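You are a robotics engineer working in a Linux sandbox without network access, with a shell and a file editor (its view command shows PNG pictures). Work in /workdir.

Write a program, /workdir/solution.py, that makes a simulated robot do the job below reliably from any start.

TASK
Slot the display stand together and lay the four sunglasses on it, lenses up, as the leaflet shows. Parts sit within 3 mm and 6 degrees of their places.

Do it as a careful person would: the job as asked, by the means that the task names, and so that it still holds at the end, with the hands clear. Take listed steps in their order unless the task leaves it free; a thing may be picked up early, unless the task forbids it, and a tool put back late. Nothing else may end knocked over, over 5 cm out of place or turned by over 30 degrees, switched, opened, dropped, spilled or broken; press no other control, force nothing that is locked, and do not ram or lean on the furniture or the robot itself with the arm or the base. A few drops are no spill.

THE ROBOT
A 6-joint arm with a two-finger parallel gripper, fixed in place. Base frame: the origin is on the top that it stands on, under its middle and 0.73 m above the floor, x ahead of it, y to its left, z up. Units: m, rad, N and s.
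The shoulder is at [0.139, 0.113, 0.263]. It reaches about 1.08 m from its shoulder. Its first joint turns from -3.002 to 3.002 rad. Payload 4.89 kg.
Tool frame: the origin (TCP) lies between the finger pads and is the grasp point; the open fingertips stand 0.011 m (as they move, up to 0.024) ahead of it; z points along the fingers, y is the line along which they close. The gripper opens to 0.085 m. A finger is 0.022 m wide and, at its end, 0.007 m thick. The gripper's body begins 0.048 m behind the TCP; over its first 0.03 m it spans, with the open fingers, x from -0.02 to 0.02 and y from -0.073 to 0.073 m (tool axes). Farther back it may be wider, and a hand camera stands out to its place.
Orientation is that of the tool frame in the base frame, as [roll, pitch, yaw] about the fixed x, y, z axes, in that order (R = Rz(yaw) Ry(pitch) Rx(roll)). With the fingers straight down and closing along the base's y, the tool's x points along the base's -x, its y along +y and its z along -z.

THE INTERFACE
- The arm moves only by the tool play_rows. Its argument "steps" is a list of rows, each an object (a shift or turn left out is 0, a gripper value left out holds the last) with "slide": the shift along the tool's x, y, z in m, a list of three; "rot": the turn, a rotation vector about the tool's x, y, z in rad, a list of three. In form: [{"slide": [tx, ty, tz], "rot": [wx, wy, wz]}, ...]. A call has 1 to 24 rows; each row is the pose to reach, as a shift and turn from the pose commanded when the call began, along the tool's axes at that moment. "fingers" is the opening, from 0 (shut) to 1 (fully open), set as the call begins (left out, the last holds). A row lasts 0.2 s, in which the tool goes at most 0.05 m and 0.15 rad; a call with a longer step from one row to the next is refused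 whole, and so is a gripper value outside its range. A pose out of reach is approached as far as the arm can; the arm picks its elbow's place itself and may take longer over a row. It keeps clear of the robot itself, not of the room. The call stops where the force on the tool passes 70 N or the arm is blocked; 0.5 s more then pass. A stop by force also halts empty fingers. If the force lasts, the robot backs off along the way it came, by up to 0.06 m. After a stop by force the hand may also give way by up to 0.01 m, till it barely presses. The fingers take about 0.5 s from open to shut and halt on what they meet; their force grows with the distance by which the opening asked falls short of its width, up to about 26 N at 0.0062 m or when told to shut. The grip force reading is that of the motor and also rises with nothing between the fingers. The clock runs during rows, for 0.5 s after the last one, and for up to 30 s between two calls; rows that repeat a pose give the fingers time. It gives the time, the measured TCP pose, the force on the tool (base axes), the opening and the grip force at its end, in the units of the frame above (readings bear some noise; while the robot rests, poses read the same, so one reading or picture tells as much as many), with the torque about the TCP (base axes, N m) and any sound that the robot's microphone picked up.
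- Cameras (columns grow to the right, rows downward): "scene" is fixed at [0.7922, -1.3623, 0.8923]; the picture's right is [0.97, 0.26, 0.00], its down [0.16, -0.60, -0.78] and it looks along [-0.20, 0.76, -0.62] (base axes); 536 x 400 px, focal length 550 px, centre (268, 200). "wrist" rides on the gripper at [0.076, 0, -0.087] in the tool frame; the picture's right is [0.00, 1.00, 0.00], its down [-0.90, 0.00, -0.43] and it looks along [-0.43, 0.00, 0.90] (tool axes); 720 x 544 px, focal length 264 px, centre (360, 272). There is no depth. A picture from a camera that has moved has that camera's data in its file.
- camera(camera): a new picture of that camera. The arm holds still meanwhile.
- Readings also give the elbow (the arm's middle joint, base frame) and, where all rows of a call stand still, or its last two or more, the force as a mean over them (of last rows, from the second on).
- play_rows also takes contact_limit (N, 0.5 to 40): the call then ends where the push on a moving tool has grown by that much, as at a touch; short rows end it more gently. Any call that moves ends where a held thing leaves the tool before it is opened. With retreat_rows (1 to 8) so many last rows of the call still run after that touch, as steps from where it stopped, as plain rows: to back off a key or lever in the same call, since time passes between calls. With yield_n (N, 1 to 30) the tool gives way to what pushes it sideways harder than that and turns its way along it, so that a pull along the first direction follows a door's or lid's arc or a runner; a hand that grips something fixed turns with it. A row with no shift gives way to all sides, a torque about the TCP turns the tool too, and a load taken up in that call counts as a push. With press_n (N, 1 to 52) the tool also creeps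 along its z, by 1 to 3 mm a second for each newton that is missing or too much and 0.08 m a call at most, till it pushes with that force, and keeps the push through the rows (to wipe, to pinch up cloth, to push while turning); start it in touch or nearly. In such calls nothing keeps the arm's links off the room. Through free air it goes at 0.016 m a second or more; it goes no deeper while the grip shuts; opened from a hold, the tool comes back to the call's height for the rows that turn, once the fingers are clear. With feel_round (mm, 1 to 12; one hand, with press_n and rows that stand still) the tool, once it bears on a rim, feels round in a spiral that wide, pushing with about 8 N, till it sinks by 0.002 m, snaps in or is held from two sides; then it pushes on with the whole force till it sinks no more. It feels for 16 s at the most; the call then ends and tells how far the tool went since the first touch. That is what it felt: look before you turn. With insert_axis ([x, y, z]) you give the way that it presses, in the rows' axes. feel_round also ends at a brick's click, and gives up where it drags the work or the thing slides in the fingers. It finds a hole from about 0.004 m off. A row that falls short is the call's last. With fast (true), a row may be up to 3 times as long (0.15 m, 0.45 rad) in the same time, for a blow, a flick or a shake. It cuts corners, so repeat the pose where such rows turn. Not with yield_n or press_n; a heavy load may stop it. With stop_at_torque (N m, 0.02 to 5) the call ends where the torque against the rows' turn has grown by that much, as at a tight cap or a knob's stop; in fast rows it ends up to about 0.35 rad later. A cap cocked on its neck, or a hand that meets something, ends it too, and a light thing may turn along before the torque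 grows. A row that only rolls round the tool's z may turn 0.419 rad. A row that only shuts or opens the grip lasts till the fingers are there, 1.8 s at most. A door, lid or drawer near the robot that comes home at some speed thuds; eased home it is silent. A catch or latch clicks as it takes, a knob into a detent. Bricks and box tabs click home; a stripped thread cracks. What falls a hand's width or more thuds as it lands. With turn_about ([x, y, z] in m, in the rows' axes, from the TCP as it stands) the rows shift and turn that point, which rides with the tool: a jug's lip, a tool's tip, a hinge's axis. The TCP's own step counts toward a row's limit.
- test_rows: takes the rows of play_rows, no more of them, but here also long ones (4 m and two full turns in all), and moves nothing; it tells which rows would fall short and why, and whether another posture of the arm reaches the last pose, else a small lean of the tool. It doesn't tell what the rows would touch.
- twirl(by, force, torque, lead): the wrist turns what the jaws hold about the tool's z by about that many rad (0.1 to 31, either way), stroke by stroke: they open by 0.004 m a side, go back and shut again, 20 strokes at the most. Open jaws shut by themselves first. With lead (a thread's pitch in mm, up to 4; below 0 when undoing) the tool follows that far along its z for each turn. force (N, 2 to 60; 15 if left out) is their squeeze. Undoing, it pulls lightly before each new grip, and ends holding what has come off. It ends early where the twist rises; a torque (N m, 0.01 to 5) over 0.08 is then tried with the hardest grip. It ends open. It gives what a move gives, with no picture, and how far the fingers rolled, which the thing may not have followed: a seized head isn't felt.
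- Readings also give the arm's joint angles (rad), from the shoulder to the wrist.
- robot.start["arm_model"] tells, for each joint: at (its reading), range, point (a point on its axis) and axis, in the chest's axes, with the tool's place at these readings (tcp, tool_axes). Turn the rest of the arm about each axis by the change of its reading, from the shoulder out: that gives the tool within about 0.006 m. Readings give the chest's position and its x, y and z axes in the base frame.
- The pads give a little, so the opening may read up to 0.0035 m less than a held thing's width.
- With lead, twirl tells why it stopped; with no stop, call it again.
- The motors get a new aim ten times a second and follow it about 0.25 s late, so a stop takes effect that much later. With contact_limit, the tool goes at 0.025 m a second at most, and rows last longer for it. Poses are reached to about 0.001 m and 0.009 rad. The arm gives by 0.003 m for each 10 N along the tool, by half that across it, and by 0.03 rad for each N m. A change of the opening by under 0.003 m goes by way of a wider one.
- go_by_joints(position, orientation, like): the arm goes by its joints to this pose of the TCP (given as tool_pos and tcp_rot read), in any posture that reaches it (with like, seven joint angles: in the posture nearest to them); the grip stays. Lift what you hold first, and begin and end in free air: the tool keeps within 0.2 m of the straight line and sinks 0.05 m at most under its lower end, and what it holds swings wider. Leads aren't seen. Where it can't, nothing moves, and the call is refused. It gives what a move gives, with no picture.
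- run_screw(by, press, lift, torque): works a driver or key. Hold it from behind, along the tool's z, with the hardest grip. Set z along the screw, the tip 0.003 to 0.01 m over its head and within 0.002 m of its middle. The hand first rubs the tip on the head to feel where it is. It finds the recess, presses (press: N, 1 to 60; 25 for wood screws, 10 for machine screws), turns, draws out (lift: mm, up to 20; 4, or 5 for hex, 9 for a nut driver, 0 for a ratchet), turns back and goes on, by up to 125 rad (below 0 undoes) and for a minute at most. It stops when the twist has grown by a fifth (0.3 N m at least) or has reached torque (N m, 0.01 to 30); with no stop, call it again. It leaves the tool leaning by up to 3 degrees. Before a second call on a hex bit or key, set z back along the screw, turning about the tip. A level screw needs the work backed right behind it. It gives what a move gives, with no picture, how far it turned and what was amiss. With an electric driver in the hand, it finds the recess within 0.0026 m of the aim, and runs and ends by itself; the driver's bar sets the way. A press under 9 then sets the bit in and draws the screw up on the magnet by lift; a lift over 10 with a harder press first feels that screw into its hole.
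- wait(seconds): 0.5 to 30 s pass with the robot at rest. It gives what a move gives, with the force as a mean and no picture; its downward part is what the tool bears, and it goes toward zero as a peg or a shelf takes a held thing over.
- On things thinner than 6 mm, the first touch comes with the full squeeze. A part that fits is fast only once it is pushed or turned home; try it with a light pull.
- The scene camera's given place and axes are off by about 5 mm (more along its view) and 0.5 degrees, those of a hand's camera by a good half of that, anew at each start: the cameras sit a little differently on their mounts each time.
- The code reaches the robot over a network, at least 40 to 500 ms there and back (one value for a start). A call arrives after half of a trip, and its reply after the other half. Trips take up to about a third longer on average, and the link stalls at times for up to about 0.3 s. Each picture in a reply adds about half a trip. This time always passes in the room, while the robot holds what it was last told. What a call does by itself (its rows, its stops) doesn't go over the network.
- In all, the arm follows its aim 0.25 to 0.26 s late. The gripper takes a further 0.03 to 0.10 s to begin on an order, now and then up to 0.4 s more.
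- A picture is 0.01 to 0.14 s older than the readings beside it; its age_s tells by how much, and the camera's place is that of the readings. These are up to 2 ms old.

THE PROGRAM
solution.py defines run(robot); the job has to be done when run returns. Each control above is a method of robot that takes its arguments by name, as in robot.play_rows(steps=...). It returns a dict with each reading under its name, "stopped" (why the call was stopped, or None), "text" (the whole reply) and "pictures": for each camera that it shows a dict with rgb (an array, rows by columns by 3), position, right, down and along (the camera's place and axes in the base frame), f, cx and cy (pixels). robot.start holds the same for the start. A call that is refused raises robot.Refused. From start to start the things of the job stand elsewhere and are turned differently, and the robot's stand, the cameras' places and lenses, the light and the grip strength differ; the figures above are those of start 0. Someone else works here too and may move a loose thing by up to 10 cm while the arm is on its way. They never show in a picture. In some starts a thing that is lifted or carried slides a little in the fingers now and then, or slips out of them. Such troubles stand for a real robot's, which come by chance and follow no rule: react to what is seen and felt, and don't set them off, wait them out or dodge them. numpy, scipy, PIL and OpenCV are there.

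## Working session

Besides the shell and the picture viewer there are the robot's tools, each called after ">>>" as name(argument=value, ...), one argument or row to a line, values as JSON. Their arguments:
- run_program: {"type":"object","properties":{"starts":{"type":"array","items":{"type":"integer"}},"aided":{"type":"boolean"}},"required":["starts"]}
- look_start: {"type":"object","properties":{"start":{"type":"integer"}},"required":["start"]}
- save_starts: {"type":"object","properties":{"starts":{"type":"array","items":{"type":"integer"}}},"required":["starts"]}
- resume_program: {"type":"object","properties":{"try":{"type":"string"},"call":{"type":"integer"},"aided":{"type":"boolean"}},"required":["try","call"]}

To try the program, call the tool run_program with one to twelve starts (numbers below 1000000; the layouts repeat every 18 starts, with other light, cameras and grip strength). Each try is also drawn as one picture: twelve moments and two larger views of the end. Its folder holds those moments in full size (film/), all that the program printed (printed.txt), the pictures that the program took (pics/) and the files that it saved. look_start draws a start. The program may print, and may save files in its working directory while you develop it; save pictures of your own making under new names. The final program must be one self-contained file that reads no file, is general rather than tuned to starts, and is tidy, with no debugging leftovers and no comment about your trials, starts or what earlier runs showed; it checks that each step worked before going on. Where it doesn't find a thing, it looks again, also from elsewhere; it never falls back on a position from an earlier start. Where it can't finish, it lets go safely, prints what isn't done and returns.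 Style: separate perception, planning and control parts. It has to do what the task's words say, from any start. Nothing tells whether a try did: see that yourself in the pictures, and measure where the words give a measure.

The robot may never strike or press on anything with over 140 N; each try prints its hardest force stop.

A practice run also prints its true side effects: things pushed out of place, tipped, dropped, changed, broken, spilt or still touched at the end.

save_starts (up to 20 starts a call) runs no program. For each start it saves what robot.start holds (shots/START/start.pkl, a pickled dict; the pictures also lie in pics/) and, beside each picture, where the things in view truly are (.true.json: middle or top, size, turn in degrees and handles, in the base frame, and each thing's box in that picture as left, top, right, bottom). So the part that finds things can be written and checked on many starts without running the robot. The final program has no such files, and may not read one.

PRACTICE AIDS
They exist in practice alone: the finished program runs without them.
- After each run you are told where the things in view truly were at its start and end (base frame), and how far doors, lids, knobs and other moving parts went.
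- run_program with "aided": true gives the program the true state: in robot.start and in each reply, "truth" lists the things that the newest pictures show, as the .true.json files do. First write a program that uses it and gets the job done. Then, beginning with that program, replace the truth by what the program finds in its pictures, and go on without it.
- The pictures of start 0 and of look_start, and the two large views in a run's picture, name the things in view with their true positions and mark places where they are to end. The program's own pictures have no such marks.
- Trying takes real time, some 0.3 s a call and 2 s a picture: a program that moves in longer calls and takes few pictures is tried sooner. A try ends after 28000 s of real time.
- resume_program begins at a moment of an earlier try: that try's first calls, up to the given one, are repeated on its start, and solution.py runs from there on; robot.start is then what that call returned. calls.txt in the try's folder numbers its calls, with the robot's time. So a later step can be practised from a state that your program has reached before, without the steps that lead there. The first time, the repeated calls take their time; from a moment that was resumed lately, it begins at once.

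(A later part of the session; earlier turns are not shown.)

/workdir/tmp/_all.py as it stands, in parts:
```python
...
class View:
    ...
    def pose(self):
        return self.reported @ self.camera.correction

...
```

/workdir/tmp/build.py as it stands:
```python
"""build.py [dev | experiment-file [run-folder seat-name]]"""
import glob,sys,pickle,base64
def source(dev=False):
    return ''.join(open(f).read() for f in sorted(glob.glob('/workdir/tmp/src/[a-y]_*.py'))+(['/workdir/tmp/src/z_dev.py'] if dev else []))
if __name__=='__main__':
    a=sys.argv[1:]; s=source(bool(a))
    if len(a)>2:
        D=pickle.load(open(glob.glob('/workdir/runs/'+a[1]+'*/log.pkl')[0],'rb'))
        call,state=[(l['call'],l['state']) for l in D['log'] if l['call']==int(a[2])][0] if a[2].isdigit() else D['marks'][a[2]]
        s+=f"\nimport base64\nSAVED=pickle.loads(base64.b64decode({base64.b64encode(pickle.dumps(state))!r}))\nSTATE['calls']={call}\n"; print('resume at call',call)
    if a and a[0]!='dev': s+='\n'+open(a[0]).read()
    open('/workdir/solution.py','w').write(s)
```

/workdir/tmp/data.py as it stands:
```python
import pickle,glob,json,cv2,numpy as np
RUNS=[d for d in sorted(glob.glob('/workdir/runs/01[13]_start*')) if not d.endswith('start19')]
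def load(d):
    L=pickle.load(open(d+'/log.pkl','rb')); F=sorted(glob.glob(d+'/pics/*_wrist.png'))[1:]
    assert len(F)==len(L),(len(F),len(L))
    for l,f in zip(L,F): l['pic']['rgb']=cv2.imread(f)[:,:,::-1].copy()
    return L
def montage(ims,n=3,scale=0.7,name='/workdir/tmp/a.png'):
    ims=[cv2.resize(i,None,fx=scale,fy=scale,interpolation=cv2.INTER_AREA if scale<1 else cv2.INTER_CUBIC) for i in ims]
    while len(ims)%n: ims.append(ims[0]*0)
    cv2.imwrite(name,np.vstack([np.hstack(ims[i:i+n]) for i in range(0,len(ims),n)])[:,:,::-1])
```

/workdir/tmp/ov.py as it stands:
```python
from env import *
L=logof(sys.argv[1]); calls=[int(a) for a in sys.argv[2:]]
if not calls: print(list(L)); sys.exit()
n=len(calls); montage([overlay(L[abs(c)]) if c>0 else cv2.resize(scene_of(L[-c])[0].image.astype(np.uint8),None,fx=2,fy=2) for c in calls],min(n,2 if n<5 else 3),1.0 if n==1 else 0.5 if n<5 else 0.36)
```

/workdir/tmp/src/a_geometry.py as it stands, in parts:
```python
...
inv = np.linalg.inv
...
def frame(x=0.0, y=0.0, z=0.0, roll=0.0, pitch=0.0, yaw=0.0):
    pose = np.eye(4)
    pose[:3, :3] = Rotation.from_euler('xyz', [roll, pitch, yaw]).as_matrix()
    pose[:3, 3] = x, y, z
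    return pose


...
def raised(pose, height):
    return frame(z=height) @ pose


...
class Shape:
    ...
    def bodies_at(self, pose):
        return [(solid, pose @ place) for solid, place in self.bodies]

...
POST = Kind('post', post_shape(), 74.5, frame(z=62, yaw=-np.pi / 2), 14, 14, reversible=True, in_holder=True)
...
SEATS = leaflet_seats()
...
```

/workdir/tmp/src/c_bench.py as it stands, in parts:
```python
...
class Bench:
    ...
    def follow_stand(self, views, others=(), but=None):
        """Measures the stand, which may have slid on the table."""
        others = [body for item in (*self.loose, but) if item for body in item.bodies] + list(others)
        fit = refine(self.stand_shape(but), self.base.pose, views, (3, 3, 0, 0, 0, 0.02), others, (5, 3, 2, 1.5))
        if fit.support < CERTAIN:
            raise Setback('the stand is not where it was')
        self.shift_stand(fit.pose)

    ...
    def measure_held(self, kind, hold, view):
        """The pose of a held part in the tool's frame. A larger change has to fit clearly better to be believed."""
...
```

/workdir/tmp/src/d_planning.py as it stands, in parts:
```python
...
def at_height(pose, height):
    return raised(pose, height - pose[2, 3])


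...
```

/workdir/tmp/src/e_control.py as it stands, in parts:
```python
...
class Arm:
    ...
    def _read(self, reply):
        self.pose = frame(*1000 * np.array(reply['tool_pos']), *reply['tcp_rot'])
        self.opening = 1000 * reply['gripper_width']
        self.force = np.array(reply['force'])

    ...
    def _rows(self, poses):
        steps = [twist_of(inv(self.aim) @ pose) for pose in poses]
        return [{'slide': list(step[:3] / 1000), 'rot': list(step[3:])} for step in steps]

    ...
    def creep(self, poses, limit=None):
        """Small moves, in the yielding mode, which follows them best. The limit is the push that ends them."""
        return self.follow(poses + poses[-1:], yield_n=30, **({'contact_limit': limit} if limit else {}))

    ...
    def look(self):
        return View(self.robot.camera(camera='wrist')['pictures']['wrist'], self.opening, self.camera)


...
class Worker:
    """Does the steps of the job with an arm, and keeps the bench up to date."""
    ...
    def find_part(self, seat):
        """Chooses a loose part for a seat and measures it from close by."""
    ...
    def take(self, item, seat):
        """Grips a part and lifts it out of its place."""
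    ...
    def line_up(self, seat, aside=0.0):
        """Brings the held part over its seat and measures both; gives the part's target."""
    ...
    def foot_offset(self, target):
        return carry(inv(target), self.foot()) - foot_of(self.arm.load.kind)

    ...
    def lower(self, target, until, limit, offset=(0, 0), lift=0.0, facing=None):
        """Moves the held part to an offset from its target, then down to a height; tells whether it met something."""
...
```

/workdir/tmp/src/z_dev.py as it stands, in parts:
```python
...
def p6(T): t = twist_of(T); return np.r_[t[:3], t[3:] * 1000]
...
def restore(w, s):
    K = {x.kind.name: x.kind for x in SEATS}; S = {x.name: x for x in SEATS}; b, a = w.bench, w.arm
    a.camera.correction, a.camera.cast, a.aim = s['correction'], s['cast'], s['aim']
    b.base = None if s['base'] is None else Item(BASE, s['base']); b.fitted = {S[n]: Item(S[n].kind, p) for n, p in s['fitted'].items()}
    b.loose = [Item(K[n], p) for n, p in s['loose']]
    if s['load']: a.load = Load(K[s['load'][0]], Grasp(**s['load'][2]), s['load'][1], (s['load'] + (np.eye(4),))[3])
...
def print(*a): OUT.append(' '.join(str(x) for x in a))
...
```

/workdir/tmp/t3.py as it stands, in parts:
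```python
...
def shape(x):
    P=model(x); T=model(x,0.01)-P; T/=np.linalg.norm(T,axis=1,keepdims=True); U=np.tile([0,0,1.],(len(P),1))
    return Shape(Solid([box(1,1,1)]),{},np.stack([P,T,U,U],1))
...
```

```bash
cd /workdir/runs; for s in 43 45 46; do grep placed 028_start$s/trace.txt | cut -c10-100 | tr -s ' ' | tr '\n' '|' ; echo; done; sed -n '/== first post/,/== white/p' 028_start46/trace.txt | cut -c1-110 | awk '/peck/{n++; if(n%3!=1 && $3==1) next} {print}'
```

```text
first cheek True [ 0. -0.3 0. -2.5 -0. 1.4]|second cheek True [ 0.5 -0.1 0. 0.1 -0. 0.3]|rail of step 1 True [ 0.1 0.2 0. -2.5 -0. 4. ]|rail of step 2 True [ 0.3 0.3 0. -3.7 -0. 2. ]|rail of step 3 True [ 0.8 -0.1 0. -2.2 -0. 2. ]|rail of step 4 True [ 0.4 -0.5 0. -2.8 -0. 0.4]|board of step 1 True [-0.3 0.5 0. 1.7 0. 3.3]|board of step 2 True [-0.2 0.3 0. 2.1 0. 3.7]|board of step 3 True [-0.1 -0.1 0. 3.8 0. 3.7]|board of step 4 True [-0. 0.3 -0. 2.2 -0. 4. ]|first post True [-0. 0.4 0. -0.6 0.3 3.3]|second post True [ 0.1 0.1 -0. 0.1 -0. 3.9]|sign True [ 0. -0.1 -0. -3.2 -0. 0.6]|white sunglasses True [ 1.3 -1.6 0. -34.5 -0.9 -5.8]|green sunglasses True [ 0.2 -0.4 -0. -23.4 1.9 -8.1]|purple sunglasses True [ 0.2 -1.5 0. -26. -0.3 -9. ]|yellow sunglasses True [ 1.1 -0.6 -0. -32.1 -1.1 -21.1]|
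first cheek True [ 0.2 -0.4 0. -2.3 -0. 0.9]|second cheek True [ 0.4 0.1 -0. 1.7 -0. 0.2]|rail of step 1 True [ 0.2 0.6 -0. -5.4 -0. 0.3]|rail of step 2 True [ 0.3 0.8 -0. -4.9 -0. 1.7]|rail of step 3 True [ 0.3 0.6 -0. -5.4 -0. 4.2]|rail of step 4 True [ 0.3 0.4 -0. -6.6 -0. 7.9]|board of step 1 True [-0.1 0.4 0. 4.2 0. 5.3]|board of step 2 True [-0.1 0.4 -0. 2.2 0. 2.8]|board of step 3 True [-0.2 0.8 0. 2.2 0. 3.3]|board of step 4 True [-0.5 0.7 0. 2.6 0. -0.5]|first post True [-0.2 0.4 0. 1.4 1.4 -3.6]|second post True [-0.2 0.2 -0. -1.2 -2.1 -2.1]|sign True [-0.2 -0.4 0. -1.2 0. -3.5]|white sunglasses True [ 0.2 -0.4 -0. -21.6 0.5 -9. ]|green sunglasses True [ 0.8 -0.3 -0. -19.7 0.8 -4.1]|purple sunglasses True [ 0.4 0.1 0. -23.8 0.1 6.2]|yellow sunglasses True [ 0.1 -1.4 -0. -16.4 5.4 -28.1]|
first cheek True [ 0.1 -0.4 0. -1.6 0. 0.3]|second cheek True [ 0.1 0.1 -0. 4. 0. -0.4]|rail of step 1 True [ 0.5 0.1 -0. -7.7 -0. -1.5]|rail of step 2 True [ 0.4 0.5 -0. -5.9 -0. 4.5]|rail of step 3 True [ 0.6 0.7 -0. -6.3 -0. 6.3]|rail of step 4 True [ 0.7 0.5 -0. -5.3 -0. 3.1]|board of step 1 True [ 0.4 0.5 -0. 1.6 0. 8.2]|board of step 2 True [0.1 0.7 0. 1.2 0. 2.9]|board of step 3 True [-0.1 0.8 0. -0.8 -0. 5.4]|board of step 4 True [-0.2 1. 0. 3.6 0. 8. ]|first post True [-0.3 0.5 0. 0.2 1.4 -2.1]|second post True [ 0.3 0.1 0. -1.7 0.4 -1.2]|sign True [-0.8 -0.3 0. -1.9 -0. 0. ]|white sunglasses True [ 0.3 -0.4 -0. -28.2 1.2 -14.7]|green sunglasses True [ 0.7 -0.5 -0. -18.9 4.2 -14.1]|purple sunglasses True [ 0.3 -0.4 -0. -12.7 1.7 -12.5]|yellow sunglasses True [-0.1 -0. 0. -6.2 4.2 -1.3]|
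== first post call 237 clock 524.7 cpu 50
    search 1.00,0.99*0.98/132 1.00,0.99*0.98/132 1.00,0.99*0.98/132 0.90,0.89*0.99/132 0.69,0.68*0.93/134 [ 0.
    length 1.00,0.99*0.98/132 [ 0.   0.3 -0.   4.7  0.  -0.5]
    lean [ 0. -0.] 33.6 4.6
    fingers 0 13.9 [-0.2 -0.5  0.7]
    length 0.82,0.70*0.71/110 [-0.3 -0.2  0.1 -1.7 -0.2 -0. ]
    search 0.77,0.64*0.75/121 0.70,0.55*0.77/121 [ -6.5  -0.2  -7.3   1.7 -32.4  -0.4]
    refine 0.91,0.89*0.86/1189 [ 0.2 -0.1  0.  -0.  -0.   0.2]
    refine 0.92,0.86*0.95/316 [ 0.4 -0.   0.   0.  -0.  -1.2]
    peck 253 1 [-0.7  0.2 13.4 -3.2  1.3  1.8] [ 0.8 -0.4  0.9]
    peck 259 1 [-0.1 -0.4 13.6 -3.2  1.3  1.8] [-0.7  0.   0.4]
    peck 261 0 [-0.3  1.1  4.3 -3.2  1.3  1.8] [ 0.4 -0.6  0.2]
    fingers 24 24.0 [ 0.2 -0.7 -0.1]
    refine 0.89,0.86*0.91/1468 [-0.4  0.1 -0.  -0.  -0.   0.2]
    refine 0.94,0.85*0.95/134 [-0.3  0.5  0.   0.2  1.4 -2.1]
    refine 0.91,0.83*0.95/134 [ 0.2  0.1  0.   1.2  2.2 -2.5]
    refine 0.95,0.86*0.95/136 [-0.3  1.2  0.9  3.   3.1 -5.7]
    refine 0.93,0.85*0.95/136 [ 0.1  0.6  1.8  6.1  1.8 -6.3]
    search 0.95,0.86*0.96/136 0.90,0.82*0.95/134 [-0.2  2.2 -3.1  4.9  2.  -5.6]
  placed first post True [-0.3  0.5  0.   0.2  1.4 -2.1]
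== second post call 267 clock 579.9 cpu 53
    search 0.98,0.97*0.99/132 0.94,0.93*0.99/132 0.94,0.93*0.99/132 0.88,0.85*0.99/132 0.55,0.55*0.93/134 [ 0.
    length 0.94,0.93*0.99/132 [0.  0.3 0.  1.1 0.2 0.3]
    lean [ 0. -0.] 41.8 4.9
    fingers 0 14.0 [0.6 0.  0. ]
    length 0.94,0.85*0.52/109 [-0.3 -0.2 -0.2  2.3  0.2 -0.4]
    search 0.94,0.84*0.50/110 0.90,0.82*0.49/111 [ 1.1 -0.2 -1.8  2.3 31.3 -0.2]
    refine 0.83,0.79*0.93/967 [ 0.1 -0.  -0.  -0.  -0.   0.5]
    refine 0.89,0.78*0.97/100 [ 0.2 -0.  -0.  -0.  -0.  -0.1]
    peck 282 1 [ 0.3 -0.3 12.9  0.8  2.3  2. ] [-0.2  0.9 -0.3]
    peck 288 1 [ 0.9 -0.1 12.9  0.8  2.3  2. ] [ 0.5  1.  -0.4]
    peck 294 1 [-0.3 -0.5 12.8 -1.1  1.3  1.9] [-0.3 -0.2  0.4]
    peck 300 1 [-0.5 -0.1 13.2  0.9  1.3  2. ] [-1.1  0.   0.1]
    peck 306 1 [-0.7  0.6 13.4  0.9  1.3  2. ] [ 0.  -0.3  0.5]
    peck 312 1 [ 0.8 -1.6 14.   0.8  2.3  2. ] [ 0.1 -0.1  0.1]
    peck 318 1 [-0.   0.2 12.7 -8.2  3.3  1.9] [-0.4  0.   0.2]
    peck 324 1 [-0.3  0.5 13.2 -6.2  2.3  2.9] [0.8 0.3 0. ]
    peck 330 1 [ 1.2  2.1 14.1 -8.1  1.3  1.9] [-0.1 -1.  -0.4]
second post: the post does not go in
    refine 0.89,0.85*0.83/5596 [ 0.4  0.3  0.   0.  -0.  -0.4]
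    refine 0.91,0.88*0.87/313 [-0.1  0.4  0.  -0.  -0.   2.3]
    refine 0.84,0.83*0.71/354 [ 0.2  0.3  0.  -0.   0.  -1.7]
    refine 0.73,0.71*0.69/354 [ 0.2  0.2  0.   0.  -0.   1.7]
    search 0.72,0.71*0.69/354 0.68,0.65*0.53/354 0.61,0.58*0.49/354 0.56,0.52*0.43/354 0.43,0.38*0.37/354 [-99
    refine 0.93,0.93*0.63/346 [ 0.2  0.1  0.   0.   0.  -1.6]
    refine 1.00,1.00*0.84/236 [-0.   0.2  0.  -0.   0.  -0.3]
    length 0.86,0.79*0.55/110 [-0.2 -0.  -0.1  0.4  0.1  0.4]
    search 0.81,0.76*0.58/108 0.87,0.79*0.55/108 [ -0.2  -0.   -0.1   0.1 -21.3   0.4]
    refine 0.82,0.79*0.93/949 [-0.4 -0.2 -0.   0.  -0.  -0.3]
    refine 0.91,0.78*0.96/99 [ 0.1  0.1 -0.   0.  -0.  -0.1]
    peck 348 1 [ 0.8  0.2 13.1 -1.1 -1.1  0.3] [ 0.8 -0.9 -0.4]
    peck 354 1 [ 0.3  0.3 12.3 -2.1 -1.1  0.3] [ 0.2 -1.   0.1]
    peck 360 1 [-0.4 -1.4 13.7 -1.1 -1.1  0.3] [0.3 1.  1.1]
    peck 366 1 [ 0.   0.6 12.8 -1.1 -1.1  0.3] [-0.3  1.1 -0.2]
    peck 372 1 [-0.5 -0.7 13.2 -1.1 -1.1  0.3] [ 0.5  0.6 -0.4]
    peck 378 1 [-0.4  0.4 13.2 -1.1 -1.1  0.3] [-0.7 -0.1  0.5]
    peck 384 1 [-0.9  1.3 13.8 -1.1 -1.1  0.3] [-0.1  0.3  1.6]
    peck 390 1 [ 1.1  0.8 12.9 -1.1 -1.1  0.3] [-0.5  0.6  0.6]
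second post: the post does not go in
    refine 0.91,0.87*0.78/5528 [ 0.3  0.3 -0.   0.   0.   0.7]
    refine 0.90,0.86*0.89/290 [ 0.3  0.   0.  -0.  -0.   0.5]
    refine 0.93,0.92*0.78/354 [-0.2 -0.  -0.  -0.   0.   0.3]
    refine 0.75,0.73*0.67/354 [-0.1  0.1  0.   0.   0.  -1. ]
    search 0.76,0.74*0.67/354 0.63,0.60*0.52/354 0.57,0.53*0.41/354 0.55,0.52*0.37/354 0.45,0.42*0.39/354 [-99
    refine 0.93,0.93*0.68/354 [-0.1  0.1  0.   0.   0.  -1.7]
    refine 0.98,0.98*0.83/211 [ 0.1  0.   0.  -0.   0.  -0.1]
    length 0.87,0.79*0.54/109 [ 0.3 -0.  -0.2 -0.4 -0.1  0.3]
    search 0.90,0.82*0.54/108 0.81,0.75*0.54/109 [ 1.8 -0.  -2.  -0.3  6.5  0.2]
    refine 0.83,0.80*0.92/951 [-0.1 -0.3  0.  -0.  -0.  -0.6]
    refine 0.94,0.80*0.97/99 [-0.1 -0.1  0.  -0.  -0.  -0.1]
    peck 408 0 [ 0.3  0.4  4.6  0.9 -0.8 -2.5] [-0.2  0.  -0.1]
    fingers 24 23.8 [-0.3 -0.3  0.3]
    refine 0.94,0.91*0.93/1348 [-0.2  0.1 -0.  -0.  -0.  -0.6]
    refine 0.88,0.81*0.78/136 [ 0.3  0.2  0.  -1.1  0.4  0.4]
    refine 0.89,0.82*0.78/136 [ 0.   0.4  0.  -1.7  0.4  1.2]
    refine 0.93,0.85*0.79/136 [ 0.3 -0.6 -2.   1.5  0.3 -2.6]
    refine 0.92,0.84*0.79/136 [-0.  -0.5 -1.2  1.2  1.6  0.1]
    search 0.92,0.85*0.79/136 0.45,0.40*0.72/183 [ 0.3 -0.8 -8.6  2.8  0.5 -2.9]
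  placed second post True [ 0.3  0.1  0.  -1.7  0.4 -1.2]
== sign call 414 clock 844.3 cpu 64
    search 0.98,0.91*0.92/122 0.58,0.53*0.91/118 0.58,0.53*0.87/116 0.58,0.53*0.84/114 0.61,0.57*0.62/159 [ -0
    length 0.98,0.91*0.92/122 [ -0.2  -1.   -0.  -18.    0.4   0.6]
    lean [ 0. -0.] 20.0 20.0
    fingers 0 4.0 [-0.2 -1.8  0.9]
    length 0.86,0.85*0.78/44 [ 0.2 -0.1 -0.   0.3 -0.   1.3]
    search 0.97,0.96*0.85/50 0.95,0.94*0.80/51 [ -1.    0.1  -2.8  -0.3 -33.7   1.5]
    refine 0.93,0.91*0.78/1479 [ 0.2  0.   0.   0.  -0.   0.9]
    refine 0.83,0.82*0.83/10 [ 0.1 -0.2  0.   2.3  1.5  1.6]
    refine 1.00,1.00*0.50/27 [-0.5 -0.   0.   0.1 -1.5  2.5]
    peck 431 0 [  0.3   0.3   2.5   1.9 -20.7   1. ] [ 0.1 -0.7 -0.1]
    peck 432 1 [ 0.1  0.2 -0.5  1.9  0.3  1. ] [ 0.  -0.4  0.7]
    fingers 14 14.0 [-0.7  0.3 -0.7]
    refine 0.90,0.86*0.91/1592 [ 0.  -0.3 -0.   0.   0.   1.1]
    refine 0.82,0.73*0.98/174 [-0.4 -0.   0.  -1.9  0.  -0.2]
    refine 0.83,0.73*0.98/174 [-0.5 -0.1  0.  -1.9  0.  -1.2]
    refine 0.85,0.75*0.98/172 [-0.8 -0.   0.2 -2.  -6.2  1.5]
    refine 0.83,0.73*0.98/174 [-0.8 -0.1  0.7 -3.9 -4.8  0.1]
    search 0.92,0.82*0.98/171 0.72,0.65*0.90/172 [ -1.7  -0.1  -6.   -0.1 -20.3   5.5]
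  placed sign True [-0.8 -0.3  0.  -1.9 -0.   0. ]
== white sunglasses call 438 clock 892.6 cpu 67
```

```bash
cd /workdir/runs; sed -n '/== rail of step 2/,/== rail of step 3/p' 028_start44/trace.txt | cut -c1-200 | head -16; sed -n '/== rail of step 4/,$p' 028_start44/trace.txt | cut -c1-160 | grep -v refine | head -20; sed -n '/== green/,/== purple/p' 028_start45/trace.txt | cut -c1-160 | grep -v refine | head -14; cd ../tmp; python3 ov.py 028_start44
```

```text
== rail of step 2 call 106 clock 215.5 cpu 33
    search 1.00,1.00*0.97/96 0.95,0.94*0.94/98 0.93,0.85*0.87/102 0.92,0.87*0.82/104 0.75,0.74*0.95/86 [ 0.   0.3 -0.   7.2 -0.1  0.7]
    length 1.00,1.00*0.97/96 [ 0.   0.3 -0.   7.4 -0.   0.7]
    lean [ 0. -0.] 58.5 36.2
    fingers 0 5.9 [-0.1 -0.4  0.2]
    ! 114 ['stopped in row 5: the held thing left the tool; the commanded pose is now the measured one']
rail of step 2: the rail slipped out of the fingers
    refine 0.98,0.96*0.94/3629 [ 0.8 -0.   0.   0.  -0.   0.8]
    refine 0.96,0.96*0.99/232 [-0.1  0.2 -0.   0.  -0.   1. ]
    refine 0.91,0.91*0.99/228 [ 0.2  0.1 -0.   0.  -0.  -0.3]
    search 0.97,0.96*0.99/232 0.95,0.95*0.99/232 0.93,0.93*0.99/228 0.92,0.92*0.98/228 0.81,0.79*0.89/232 [ -62.5 -386.9   -0.     0.    -0.   -16.8]
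    refine 0.86,0.85*1.00/696 [0.2 0.2 0.  0.  0.  0.7]
    refine 0.97,0.96*0.96/581 [ 0.2  0.1  0.   0.  -0.  -0.5]
    refine 0.95,0.95*1.00/744 [0.1 0.2 0.  0.  0.  0.2]
    refine 0.90,0.90*1.00/668 [0.2 0.2 0.  0.  0.  0. ]
    refine 0.92,0.90*0.98/334 [-0.   0.1  0.   0.   0.  -0.5]
== rail of step 4 call 182 clock 352.3 cpu 42
rail of step 4: no rail was found
    search 0.60,0.58*0.51/313 0.58,0.52*0.51/240 0.58,0.51*0.50/232 0.64,0.58*0.44/240 0.36,0.34*0.72/294 [ 105.7 -355.    -0.    -0.     0.   167.8]
rail of step 4: no rail was found
    search 0.54,0.51*0.64/261 0.58,0.57*0.54/279 0.60,0.56*0.50/252 0.59,0.52*0.50/232 0.56,0.51*0.48/232 [ 107.8 -382.2   -0.     0.    -0.    73.3]
    search 0.69,0.68*0.93/108 0.62,0.61*0.93/108 0.49,0.47*0.64/96 0.44,0.41*0.71/87 0.42,0.39*0.71/92 [ -1.1 -26.2   0.   -1.6   0.1 -92. ]
    length 0.65,0.59*0.22/100 [  1.1  -0.2  -0.    0.6  -0.  -18.8]
    search 0.67,0.66*0.97/96 0.58,0.57*0.98/84 0.60,0.57*0.88/106 0.45,0.44*0.79/101 0.34,0.34*0.92/86 [ 0.5 -1.6  0.  -1.3  0.  -0.3]
    length 0.67,0.66*0.97/96 [ 0.5 -1.6  0.  -1.   0.  -0.3]
    lean [ 0. -0.] 54.3 36.1
    fingers 0 0.0 [-0.3  0.5  0.8]
    fingers 17 17.0 [ 0.2 -0.4 -0.4]
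rail of step 4: the fingers missed the rail
    search 0.51,0.48*0.68/293 0.49,0.46*0.63/284 0.65,0.57*0.50/240 0.68,0.60*0.44/240 0.58,0.52*0.49/243 [ 105.  -379.5   -0.    -0.    -0.    21.5]
rail of step 4: no rail was found
    search 0.50,0.48*0.74/290 0.56,0.54*0.57/307 0.66,0.56*0.51/232 0.67,0.60*0.45/240 0.60,0.53*0.50/240 [ 106.9 -378.4   -0.     0.    -0.   113.1]
rail of step 4: no rail was found
    search 0.55,0.53*0.72/267 0.53,0.51*0.64/279 0.46,0.44*0.71/281 0.51,0.49*0.61/283 0.61,0.56*0.49/259 [ 108.  -380.1   -0.     0.    -0.   113. ]
rail of step 4: no rail was found
Not done: rail of step 4, board of step 1, board of step 2, board of step 3, board of step 4, first post, second post, sign, white sunglasses, green sunglasses,
== green sunglasses call 473 clock 898.6 cpu 71
    search 0.49,0.48*0.46/118 0.47,0.46*0.46/118 0.46,0.46*0.46/118 0.47,0.46*0.46/118 0.23,0.22*0.32/118 [ -1.8  -4.4   0.    1.6   0.  102.1]
    length 0.47,0.46*0.46/118 [-1.9 -3.5  0.   3.8 -0.  80.5]
green sunglasses: the green sunglasses is not where it was
    search 0.66,0.63*0.43/354 0.58,0.54*0.39/354 0.56,0.52*0.21/182 0.55,0.51*0.21/182 0.36,0.33*0.30/346 [-131.7   85.7    0.    -0.    -0.   191.8]
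    search 0.66,0.63*0.43/354 0.59,0.56*0.40/354 0.49,0.44*0.36/354 0.45,0.40*0.38/349 0.48,0.44*0.35/354 [-131.7   85.8    0.    -0.     0.   189.6]
green sunglasses: no green sunglasses was found
    search 0.69,0.67*0.56/267 0.54,0.51*0.58/272 0.58,0.55*0.43/85 0.57,0.55*0.42/83 0.52,0.49*0.43/83 [-131.6   85.8   -0.    -0.     0.   190.6]
    search 0.90,0.87*0.75/118 0.88,0.86*0.75/118 0.68,0.65*0.74/118 0.72,0.67*0.71/118 0.45,0.42*0.56/118 [-0.2  0.1  0.   1.2 -0.  -3. ]
    length 0.90,0.88*0.75/118 [-0.2  0.1  0.   0.9  0.  -3.2]
    lean [-240.   -0.] 9.9 1.7
    fingers 0 34.4 [ 0.  -0.2  0.9]
    length 0.84,0.82*0.89/103 [-0.8 -0.1 -0.1  0.9 -0.1 -6.6]
    search 0.82,0.80*0.89/104 0.76,0.73*0.89/104 [-0.8 -0.1 -0.2  0.5 -1.1 -6.4]
[3, 6, 8, 10, 12, 14, 16, 25, 46, 48, 57, 68, 70, 72, 75, 87, 89, 98, 106, 108, 117, 119, 121, 124, 133, 162, 164, 173, 182, 185, 187, 189, 192, 194, 196, 198, 200, 210, 212, 214, 217, 219, 221, 224, 226, 228]
```

```bash
cd /workdir/runs; sed -n '/== purple/,$p' 028_start46/trace.txt | cut -c1-130; cd ../tmp; python3 ov.py 028_start46 | tail -c 60; python3 ov.py 028_start44 -119 -198
```

```text
== purple sunglasses call 478 clock 984.3 cpu 75
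    search 0.96,0.96*0.98/118 0.63,0.61*0.92/118 0.45,0.40*0.61/118 0.44,0.38*0.61/118 0.49,0.41*0.52/118 [-0.2 -0.7  0.1 -0.7  0.
    length 0.95,0.95*0.98/118 [-0.2 -0.6  0.1 -0.6  0.2  1.8]
    lean [-240.   -0.] 56.0 1.8
    fingers 0 34.6 [ 1.  -0.9  2.5]
    length 0.80,0.79*0.79/106 [-0.3 -0.1  0.   0.9 -0.2 -8.8]
    search 0.79,0.78*0.79/106 0.80,0.76*0.80/104 [-0.4 -0.1  0.2  0.7 -5.8 -8.1]
    refine 0.76,0.72*0.76/1261 [-0.2 -0.1  0.   0.   0.   2.6]
    peck 493 1 [ 0.2  0.3  0.4  0.3  0.7 -1.6] [ 0.3 -0.8  0.3]
    fingers 39 39.9 [ 0.1  0.  -0.6]
    refine 0.85,0.80*0.60/1387 [ 0.4 -0.2 -0.  -0.   0.  -0.9]
    refine 0.88,0.88*0.84/118 [  0.3  -0.4  -0.  -12.7   1.7 -12.5]
    refine 0.88,0.87*0.84/118 [  0.1  -0.7  -0.  -12.7   1.4 -11. ]
    refine 0.88,0.88*0.84/118 [  0.2  -0.    0.7  -5.4   5.6 -13.4]
    refine 0.89,0.88*0.84/118 [  0.   -0.3   0.2  -5.6   4.8 -11.8]
    search 0.90,0.89*0.84/118 0.71,0.69*0.84/118 [  0.2  -0.1  -5.4  -6.8   3.2 -12.6]
  placed purple sunglasses True [  0.3  -0.4  -0.  -12.7   1.7 -12.5]
== yellow sunglasses call 497 clock 1026.8 cpu 79
    search 0.95,0.95*0.90/118 0.69,0.64*0.89/118 0.45,0.42*0.57/118 0.38,0.34*0.61/118 0.37,0.35*0.50/118 [-0.1 -0.4 -0.1 -6.6  0.
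    length 0.96,0.96*0.90/118 [-0.1 -0.4 -0.1 -7.1  0.   1.2]
    lean [-60. 240.] 20.0 -16.9
    fingers 0 34.5 [ 0.1 -0.4  0.4]
    length 0.89,0.87*0.86/104 [-0.2 -0.3  0.2  0.2  0.3 -6.1]
    search 0.82,0.81*0.86/105 0.55,0.53*0.86/105 [-0.1 -0.2 -0.1  0.7  8.9 -4.7]
    refine 0.70,0.68*0.62/1274 [-0.3  0.5  0.   0.  -0.  -1.3]
    peck 546 1 [ 0.6  0.1  0.3 -2.3 -1.   3.8] [ 1.4 -0.3  0.5]
    fingers 39 38.7 [ 0.8 -0.2  0.7]
    refine 0.76,0.73*0.60/1399 [ 0.1 -0.3 -0.   0.   0.   0.6]
    refine 0.95,0.95*0.89/118 [-0.1 -0.   0.  -6.2  4.2 -1.3]
    refine 0.93,0.93*0.89/118 [-0.7 -0.1  0.  -5.5  4.  -5. ]
    refine 0.94,0.93*0.89/118 [-0.2  0.2  0.5 -2.3 11.8 -3.5]
    refine 0.94,0.93*0.89/118 [-0.8  0.1  0.1 -0.5 12.8 -7.2]
    search 0.94,0.93*0.89/118 0.78,0.76*0.87/118 [-0.2  0.2 -5.5 -2.3 12.  -3.6]
  placed yellow sunglasses True [-0.1 -0.   0.  -6.2  4.2 -1.3]
The stand is complete.
end calls 553 clock 1089.8 cpu 83
441, 450, 457, 461, 471, 478, 481, 490, 497, 500, 543, 552]
```

View /workdir/tmp/a.png

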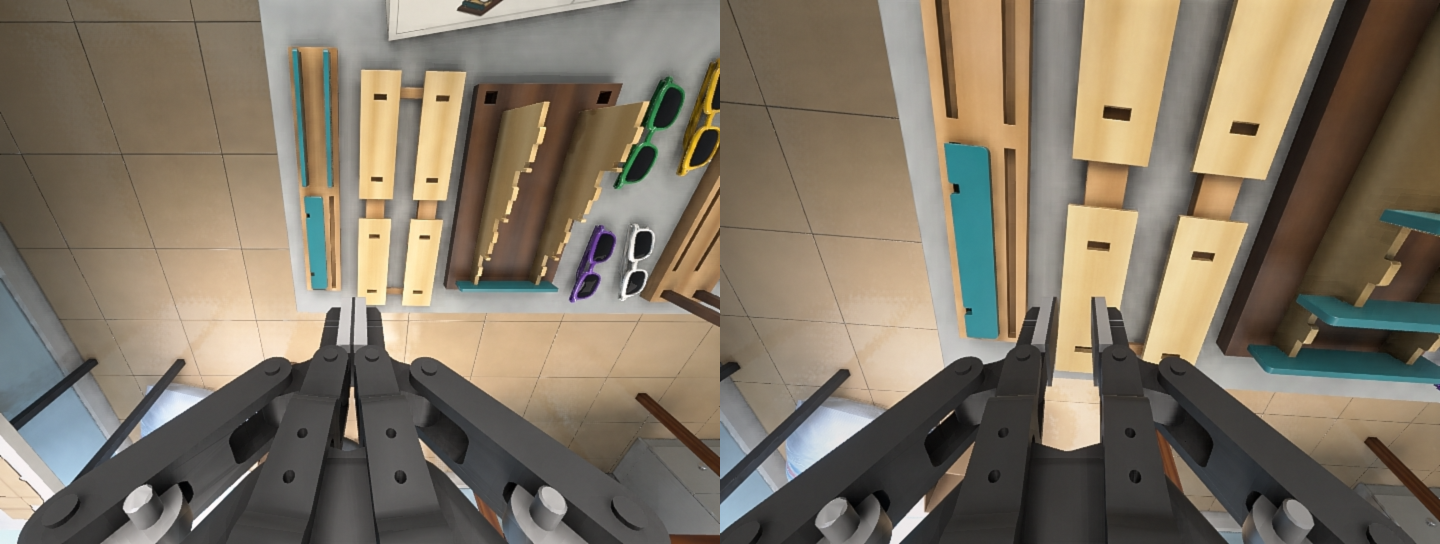

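```bash
cd /workdir/tmp; sed -n 108,118p ../runs/028_start44/calls.txt | cut -c1-150; cat > t11.py <<'EOF'
import re,sys,numpy as np,cv2,glob
from data import montage
tiles=[]
for d in sorted(glob.glob('/workdir/runs/'+sys.argv[1]+'*')):
    on=False; P=[]
    for l in open(d+'/trace.txt').read().split('\n')+['== x']:
        if l.startswith('== ') or 'length' in l:
            if on and len(P)>3:
                im=np.full((300,300,3),255,np.uint8); cv2.line(im,(150,0),(150,300),(200,200,200)); cv2.line(im,(0,150),(300,150),(200,200,200)); cv2.rectangle(im,(122,122),(178,178),(200,200,200))
                for p in P: cv2.putText(im,f'{14-p[2]:.1f}' if p[2]>8 else 'IN',(int(140+70*p[0]),int(154-70*p[1])),0,0.4,(255,0,0) if p[2]<8 else (0,0,0))
                cv2.putText(im,d[-2:]+' '+name,(3,12),0,0.45,(0,0,255)); tiles.append(im)
            P=[]
            if l.startswith('=='): on='post' in l; name=l[3:14]
        if 'peck' in l and on:
            p=[float(x) for x in l.split('[')[1].split(']')[0].split()]
            if not P or P[-1][2]>8: P.append(p)
montage(tiles,4,1)
EOF
python3 t11.py 028
```

```text
108 220.6 s camera
109 221.6 s test_rows
110 223.8 s play_rows
111 226.6 s play_rows
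112 227.7 s play_rows
113 229.4 s play_rows
114 231.5 s play_rows
115 233.2 s play_rows
116 237.0 s play_rows
117 237.1 s camera
118 240.5 s play_rows
```

View /workdir/tmp/a.png

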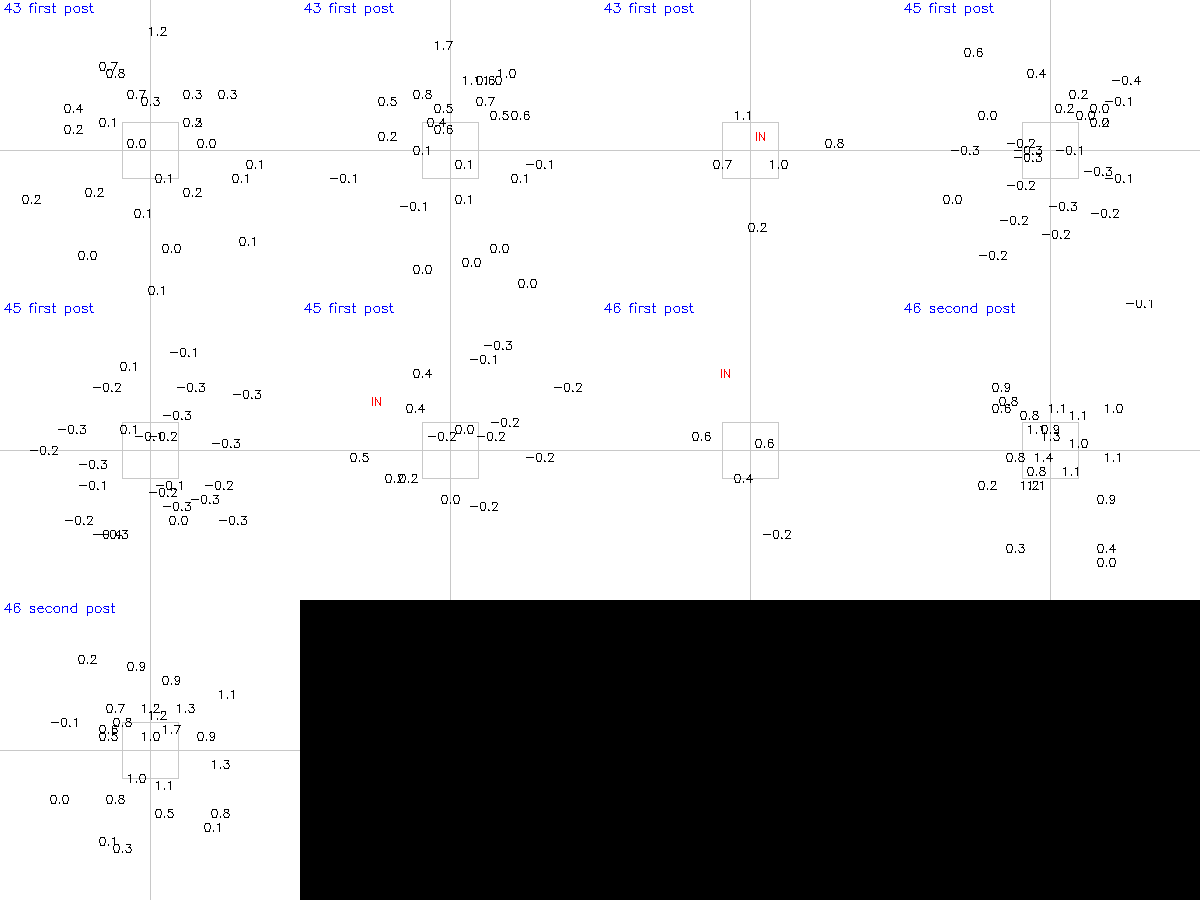

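```bash
cd /workdir/tmp; cat > pecks.sh <<'EOF'
for d in /workdir/runs/$1*; do awk -v d=${d: -8} 'BEGIN{printf "%s:",d} /^==/{if(s)printf " %s%d",s,n; s=substr($2=="first"||$2=="second"?$3:$2,1,1); n=0} /peck/{n++} END{printf " %s%d\n",s,n}' $d/trace.txt; done
EOF
bash pecks.sh 028; cat e5.py; cat > e8.py <<'EOF'
def experiment(robot):
    w = Worker(robot); restore(w, SAVED); arm = w.arm
    seat = [s for s in SEATS if s.name == 'first post'][0]
    w.take(w.find_part(seat), seat)
    target = w.line_up(seat); facing = arm.aim
    for off in [(0,0),(0,1),(0,2),(1,1),(-1,1),(0,-1),(1.5,0),(-1.5,0),(0,0),(0,1),(0,3)]:
        print('off', off)
        w.lower(target, 7, 12, off, 0, facing)
        arm.creep([raised(arm.aim, h) for h in np.arange(2, 17 - w.foot_offset(target)[2] + 1, 2)])
    v = arm.look(); w.bench.measure_held(POST, arm.load.hold, v)
EOF
python3 build.py e8.py 028_start43 "first post"
```

```text
_start43: c4 c5 r2 r5 r2 r4 b1 b1 b1 b1 p57 p2 s2 w1 g1 p1 y1
_start44: c9 c10 r2 r13 r3 r0
_start45: c5 c4 r2 r2 r2 r3 b1 b1 b1 b1 p67 p2 s2 w1 g1 p1 y1
_start46: c6 c4 r3 r3 r3 r2 b1 b1 b1 b1 p6 p53 s2 w1 g1 p1 y1
def experiment(robot):
    w = Worker(robot); restore(w, SAVED)
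    for seat in SEATS[10:]: w.fit(seat)
resume at call 241
```

>>> resume_program(
  try="028_start43",
  call=241,
)

```text
start 43: the program ran to its end; ended at 646 s after 48 calls; force stops 0; side effects: stand post0 is still touched; picture: runs/029_start43/film.png
truly, at the start (base frame, m): stand base middle [0.45, -0.432, 0.009], turned 93.0 degrees; stepped cheek middle [0.353, -0.134, 0.057], turned 95.0 degrees; forked post middle [0.525, -0.112, 0.075], turned 95.0 degrees; stepped cheek middle [0.35, -0.098, 0.057], turned 95.0 degrees; forked post middle [0.52, -0.056, 0.075], turned 95.0 degrees; mirror sign middle [0.365, -0.059, 0.054], turned -175.0 degrees; front rail middle [0.51, -0.756, 0.018], turned -177.0 degrees; shelf board middle [0.527, -0.655, 0.015], turned 179.0 degrees; white sunglasses middle [0.522, -0.201, 0.013], turned -178.0 degrees; front rail middle [0.338, -0.764, 0.018], turned -177.0 degrees; shelf board middle [0.341, -0.652, 0.015], turned 179.0 degrees; green sunglasses middle [0.314, -0.282, 0.013], turned 179.0 degrees; front rail middle [0.508, -0.72, 0.018], turned -177.0 degrees; shelf board middle [0.528, -0.575, 0.015], turned 179.0 degrees; purple sunglasses middle [0.526, -0.287, 0.013], turned 176.0 degrees; front rail middle [0.337, -0.728, 0.018], turned -177.0 degrees
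truly, at the end (base frame, m): stand base middle [0.45, -0.432, 0.009], turned 93.0 degrees; stepped cheek middle [0.457, -0.381, 0.057], turned 93.0 degrees; forked post middle [0.314, -0.364, 0.092], turned 93.0 degrees; stepped cheek middle [0.462, -0.481, 0.057], turned 93.0 degrees; forked post middle [0.52, -0.056, 0.075], turned 95.0 degrees; mirror sign middle [0.365, -0.059, 0.054], turned -175.0 degrees; front rail middle [0.518, -0.429, 0.06], turned 93.0 degrees; shelf board middle [0.362, -0.436, 0.107], turned 93.0 degrees; white sunglasses middle [0.522, -0.201, 0.013], turned -178.0 degrees; front rail middle [0.391, -0.435, 0.104], turned 93.0 degrees; shelf board middle [0.425, -0.433, 0.085], turned 93.0 degrees; green sunglasses middle [0.314, -0.282, 0.013], turned 179.0 degrees; front rail middle [0.58, -0.426, 0.038], turned 93.0 degrees; shelf board middle [0.551, -0.427, 0.041], turned 93.0 degrees; purple sunglasses middle [0.526, -0.287, 0.013], turned 176.0 degrees; front rail middle [0.454, -0.432, 0.082], turned 93.0 degrees
off (1, 1)
off (-1, 1)
off (0, -1)
off (1.5, 0)
off (-1.5, 0)
off (0, 0)
off (0, 1)
off (0, 3)
end calls 289 clock 645.4 cpu 4
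```

```bash
cd /workdir/runs; cat 029*/trace.txt | cut -c1-120
```

```text
    search 0.97,0.96*0.98/132 0.96,0.95*0.98/132 0.94,0.92*0.98/132 0.77,0.75*0.93/134 0.59,0.51*0.97/132 [ 0.5  0.2  0.
    length 0.98,0.97*0.98/132 [ 0.5  0.2  0.   6.6  0.1 -0.6]
    lean [ 0. -0.] 34.4 4.5
    fingers 0 14.1 [-0.5  0.1  0.4]
    length 0.92,0.90*0.76/112 [ 0.1 -0.  -0.1 -0.6 -0.4 -0.1]
    search 0.88,0.85*0.80/111 0.78,0.76*0.85/122 [ 2.5 -0.   0.3 -0.5 17.   0.1]
    refine 0.96,0.95*0.84/1183 [ 0.   0.3 -0.   0.   0.   0.5]
    refine 0.99,0.97*0.94/314 [ 0.5 -0.   0.   0.   0.   1.3]
off (0, 0)
    peck 257 1 [ 1.2 -0.1 13.4  1.2 -1.   2.5] [-0.6 -0.2 -0.1]
off (0, 1)
    peck 260 0 [ 0.1  0.9  7.2  1.2 -1.   2.5] [ 0.2  0.1 -0.3]
off (0, 2)
    peck 263 1 [ 0.3  2.8 14.2  6.2 -1.   2.5] [ 0.1 -0.1  1.4]
off (1, 1)
    peck 266 0 [ 0.9  0.8  6.6  6.2 -1.   2.5] [-0.7  0.1  0.2]
off (-1, 1)
    peck 269 1 [-1.3 -0.9 14.3 -0.8  2.1  0.5] [-0.4  0.1  1.7]
off (0, -1)
    peck 272 1 [-0.3 -0.4 13.2  2.2  2.1  0.5] [-0.8  0.4  0.9]
off (1.5, 0)
    peck 275 1 [ 1.2 -0.4 13.4  2.2  2.1  0.5] [-0.2  0.1  1.7]
off (-1.5, 0)
    peck 278 1 [-2.1 -0.3 14.2  2.2  4.1  0.5] [0.2 0.  0.7]
off (0, 0)
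    peck 281 1 [ 0.   0.2 12.8  6.2  2.1  0.5] [1.2 0.  0.3]
off (0, 1)
    peck 284 0 [0.2 0.7 7.5 6.2 4.1 0.5] [-0.5 -0.1  0.2]
off (0, 3)
    peck 287 1 [ 0.3  2.8 14.1  6.2  2.1  0.5] [0.6 0.8 0.3]
    length 0.92,0.90*0.77/114 [-0.   0.1 -0.1 -1.7 -0.4 -0.3]
    search 0.87,0.82*0.86/120 0.83,0.80*0.87/117 [ -4.4   0.   -9.8  -0.9 -68.9  -0.2]
end calls 289 clock 645.4 cpu 4
```

```bash
cd /workdir/tmp; cat > e8.py <<'EOF'
def experiment(robot):
    w = Worker(robot); restore(w, SAVED); arm = w.arm
    seat = [s for s in SEATS if s.name == 'first post'][0]
    w.take(w.find_part(seat), seat)
    target = w.line_up(seat); facing = arm.aim
    for n, (off, force) in enumerate([((0,0),2),((-1,-1),2),((2.5,1),2),((0,3.5),2),((-1.5,-1.5),2),((-1,-1),1),((2.5,1),1),((0,3.5),1),((-1,-1),3.5),((2.5,1),3.5)]):
        print('off', off, force)
        if w.lower(target, 7, 1.5, off, 0, facing):
            middle = arm.aim
            for r in (1.2, 2.0, 2.8, 3.6):
                middle = at_height(middle, arm.aim[2, 3])
                rows = [frame(r * np.cos(a), r * np.sin(a)) @ middle for a in np.linspace(0, 2 * np.pi, 13)] + [middle]
                reply = robot.play_rows(steps=arm._rows(rows), press_n=force); arm._read(reply)
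                if n == 0 and r == 1.2: print(reply['text'][-500:])
                arm.aim = at_height(middle, arm.pose[2, 3] - 0.3 * max(arm.force[2], 0))
                print('   r', r, w.foot_offset(target), arm.force, p6(inv(arm.aim) @ arm.pose))
                if w.foot_offset(target)[2] < 10.5: break
        arm.creep([raised(arm.aim, h) for h in np.arange(1, 17 - w.foot_offset(target)[2] + 1, 1.5)])
    v = arm.look(); w.bench.measure_held(POST, arm.load.hold, v); w.bench.follow_stand([v], POST.shape.bodies_at(v.tool @ arm.load.hold))
EOF
python3 build.py e8.py 028_start43 "first post"
```

```text
resume at call 241
```

>>> resume_program(
  try="028_start43",
  call=241,
)

```text
start 43: the program ran to its end; ended at 771 s after 84 calls; force stops 0; side effects: stand post0 is still touched; picture: runs/030_start43/film.png
truly, at the start (base frame, m): stand base middle [0.45, -0.432, 0.009], turned 93.0 degrees; stepped cheek middle [0.353, -0.134, 0.057], turned 95.0 degrees; forked post middle [0.525, -0.112, 0.075], turned 95.0 degrees; stepped cheek middle [0.35, -0.098, 0.057], turned 95.0 degrees; forked post middle [0.52, -0.056, 0.075], turned 95.0 degrees; mirror sign middle [0.365, -0.059, 0.054], turned -175.0 degrees; front rail middle [0.51, -0.756, 0.018], turned -177.0 degrees; shelf board middle [0.527, -0.655, 0.015], turned 179.0 degrees; white sunglasses middle [0.522, -0.201, 0.013], turned -178.0 degrees; front rail middle [0.338, -0.764, 0.018], turned -177.0 degrees; shelf board middle [0.341, -0.652, 0.015], turned 179.0 degrees; green sunglasses middle [0.314, -0.282, 0.013], turned 179.0 degrees; front rail middle [0.508, -0.72, 0.018], turned -177.0 degrees; shelf board middle [0.528, -0.575, 0.015], turned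 179.0 degrees; purple sunglasses middle [0.526, -0.287, 0.013], turned 176.0 degrees; front rail middle [0.337, -0.728, 0.018], turned -177.0 degrees
truly, at the end (base frame, m): stand base middle [0.45, -0.432, 0.009], turned 93.0 degrees; stepped cheek middle [0.457, -0.381, 0.057], turned 93.0 degrees; forked post middle [0.317, -0.361, 0.094], turned 92.0 degrees; stepped cheek middle [0.462, -0.481, 0.057], turned 93.0 degrees; forked post middle [0.52, -0.056, 0.075], turned 95.0 degrees; mirror sign middle [0.365, -0.059, 0.054], turned -175.0 degrees; front rail middle [0.518, -0.429, 0.06], turned 93.0 degrees; shelf board middle [0.362, -0.436, 0.107], turned 93.0 degrees; white sunglasses middle [0.522, -0.201, 0.013], turned -178.0 degrees; front rail middle [0.391, -0.435, 0.104], turned 93.0 degrees; shelf board middle [0.425, -0.433, 0.085], turned 93.0 degrees; green sunglasses middle [0.314, -0.282, 0.013], turned 179.0 degrees; front rail middle [0.58, -0.426, 0.038], turned 93.0 degrees; shelf board middle [0.551, -0.427, 0.041], turned 93.0 degrees; purple sunglasses middle [0.526, -0.287, 0.013], turned 176.0 degrees; front rail middle [0.454, -0.432, 0.082], turned 93.0 degrees
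off (2.5, 1) 2
off (0, 3.5) 2
off (-1.5, -1.5) 2
off (-1, -1) 1
off (2.5, 1) 1
off (0, 3.5) 1
off (-1, -1) 3.5
off (2.5, 1) 3.5
end calls 325 clock 770.7 cpu 4
```

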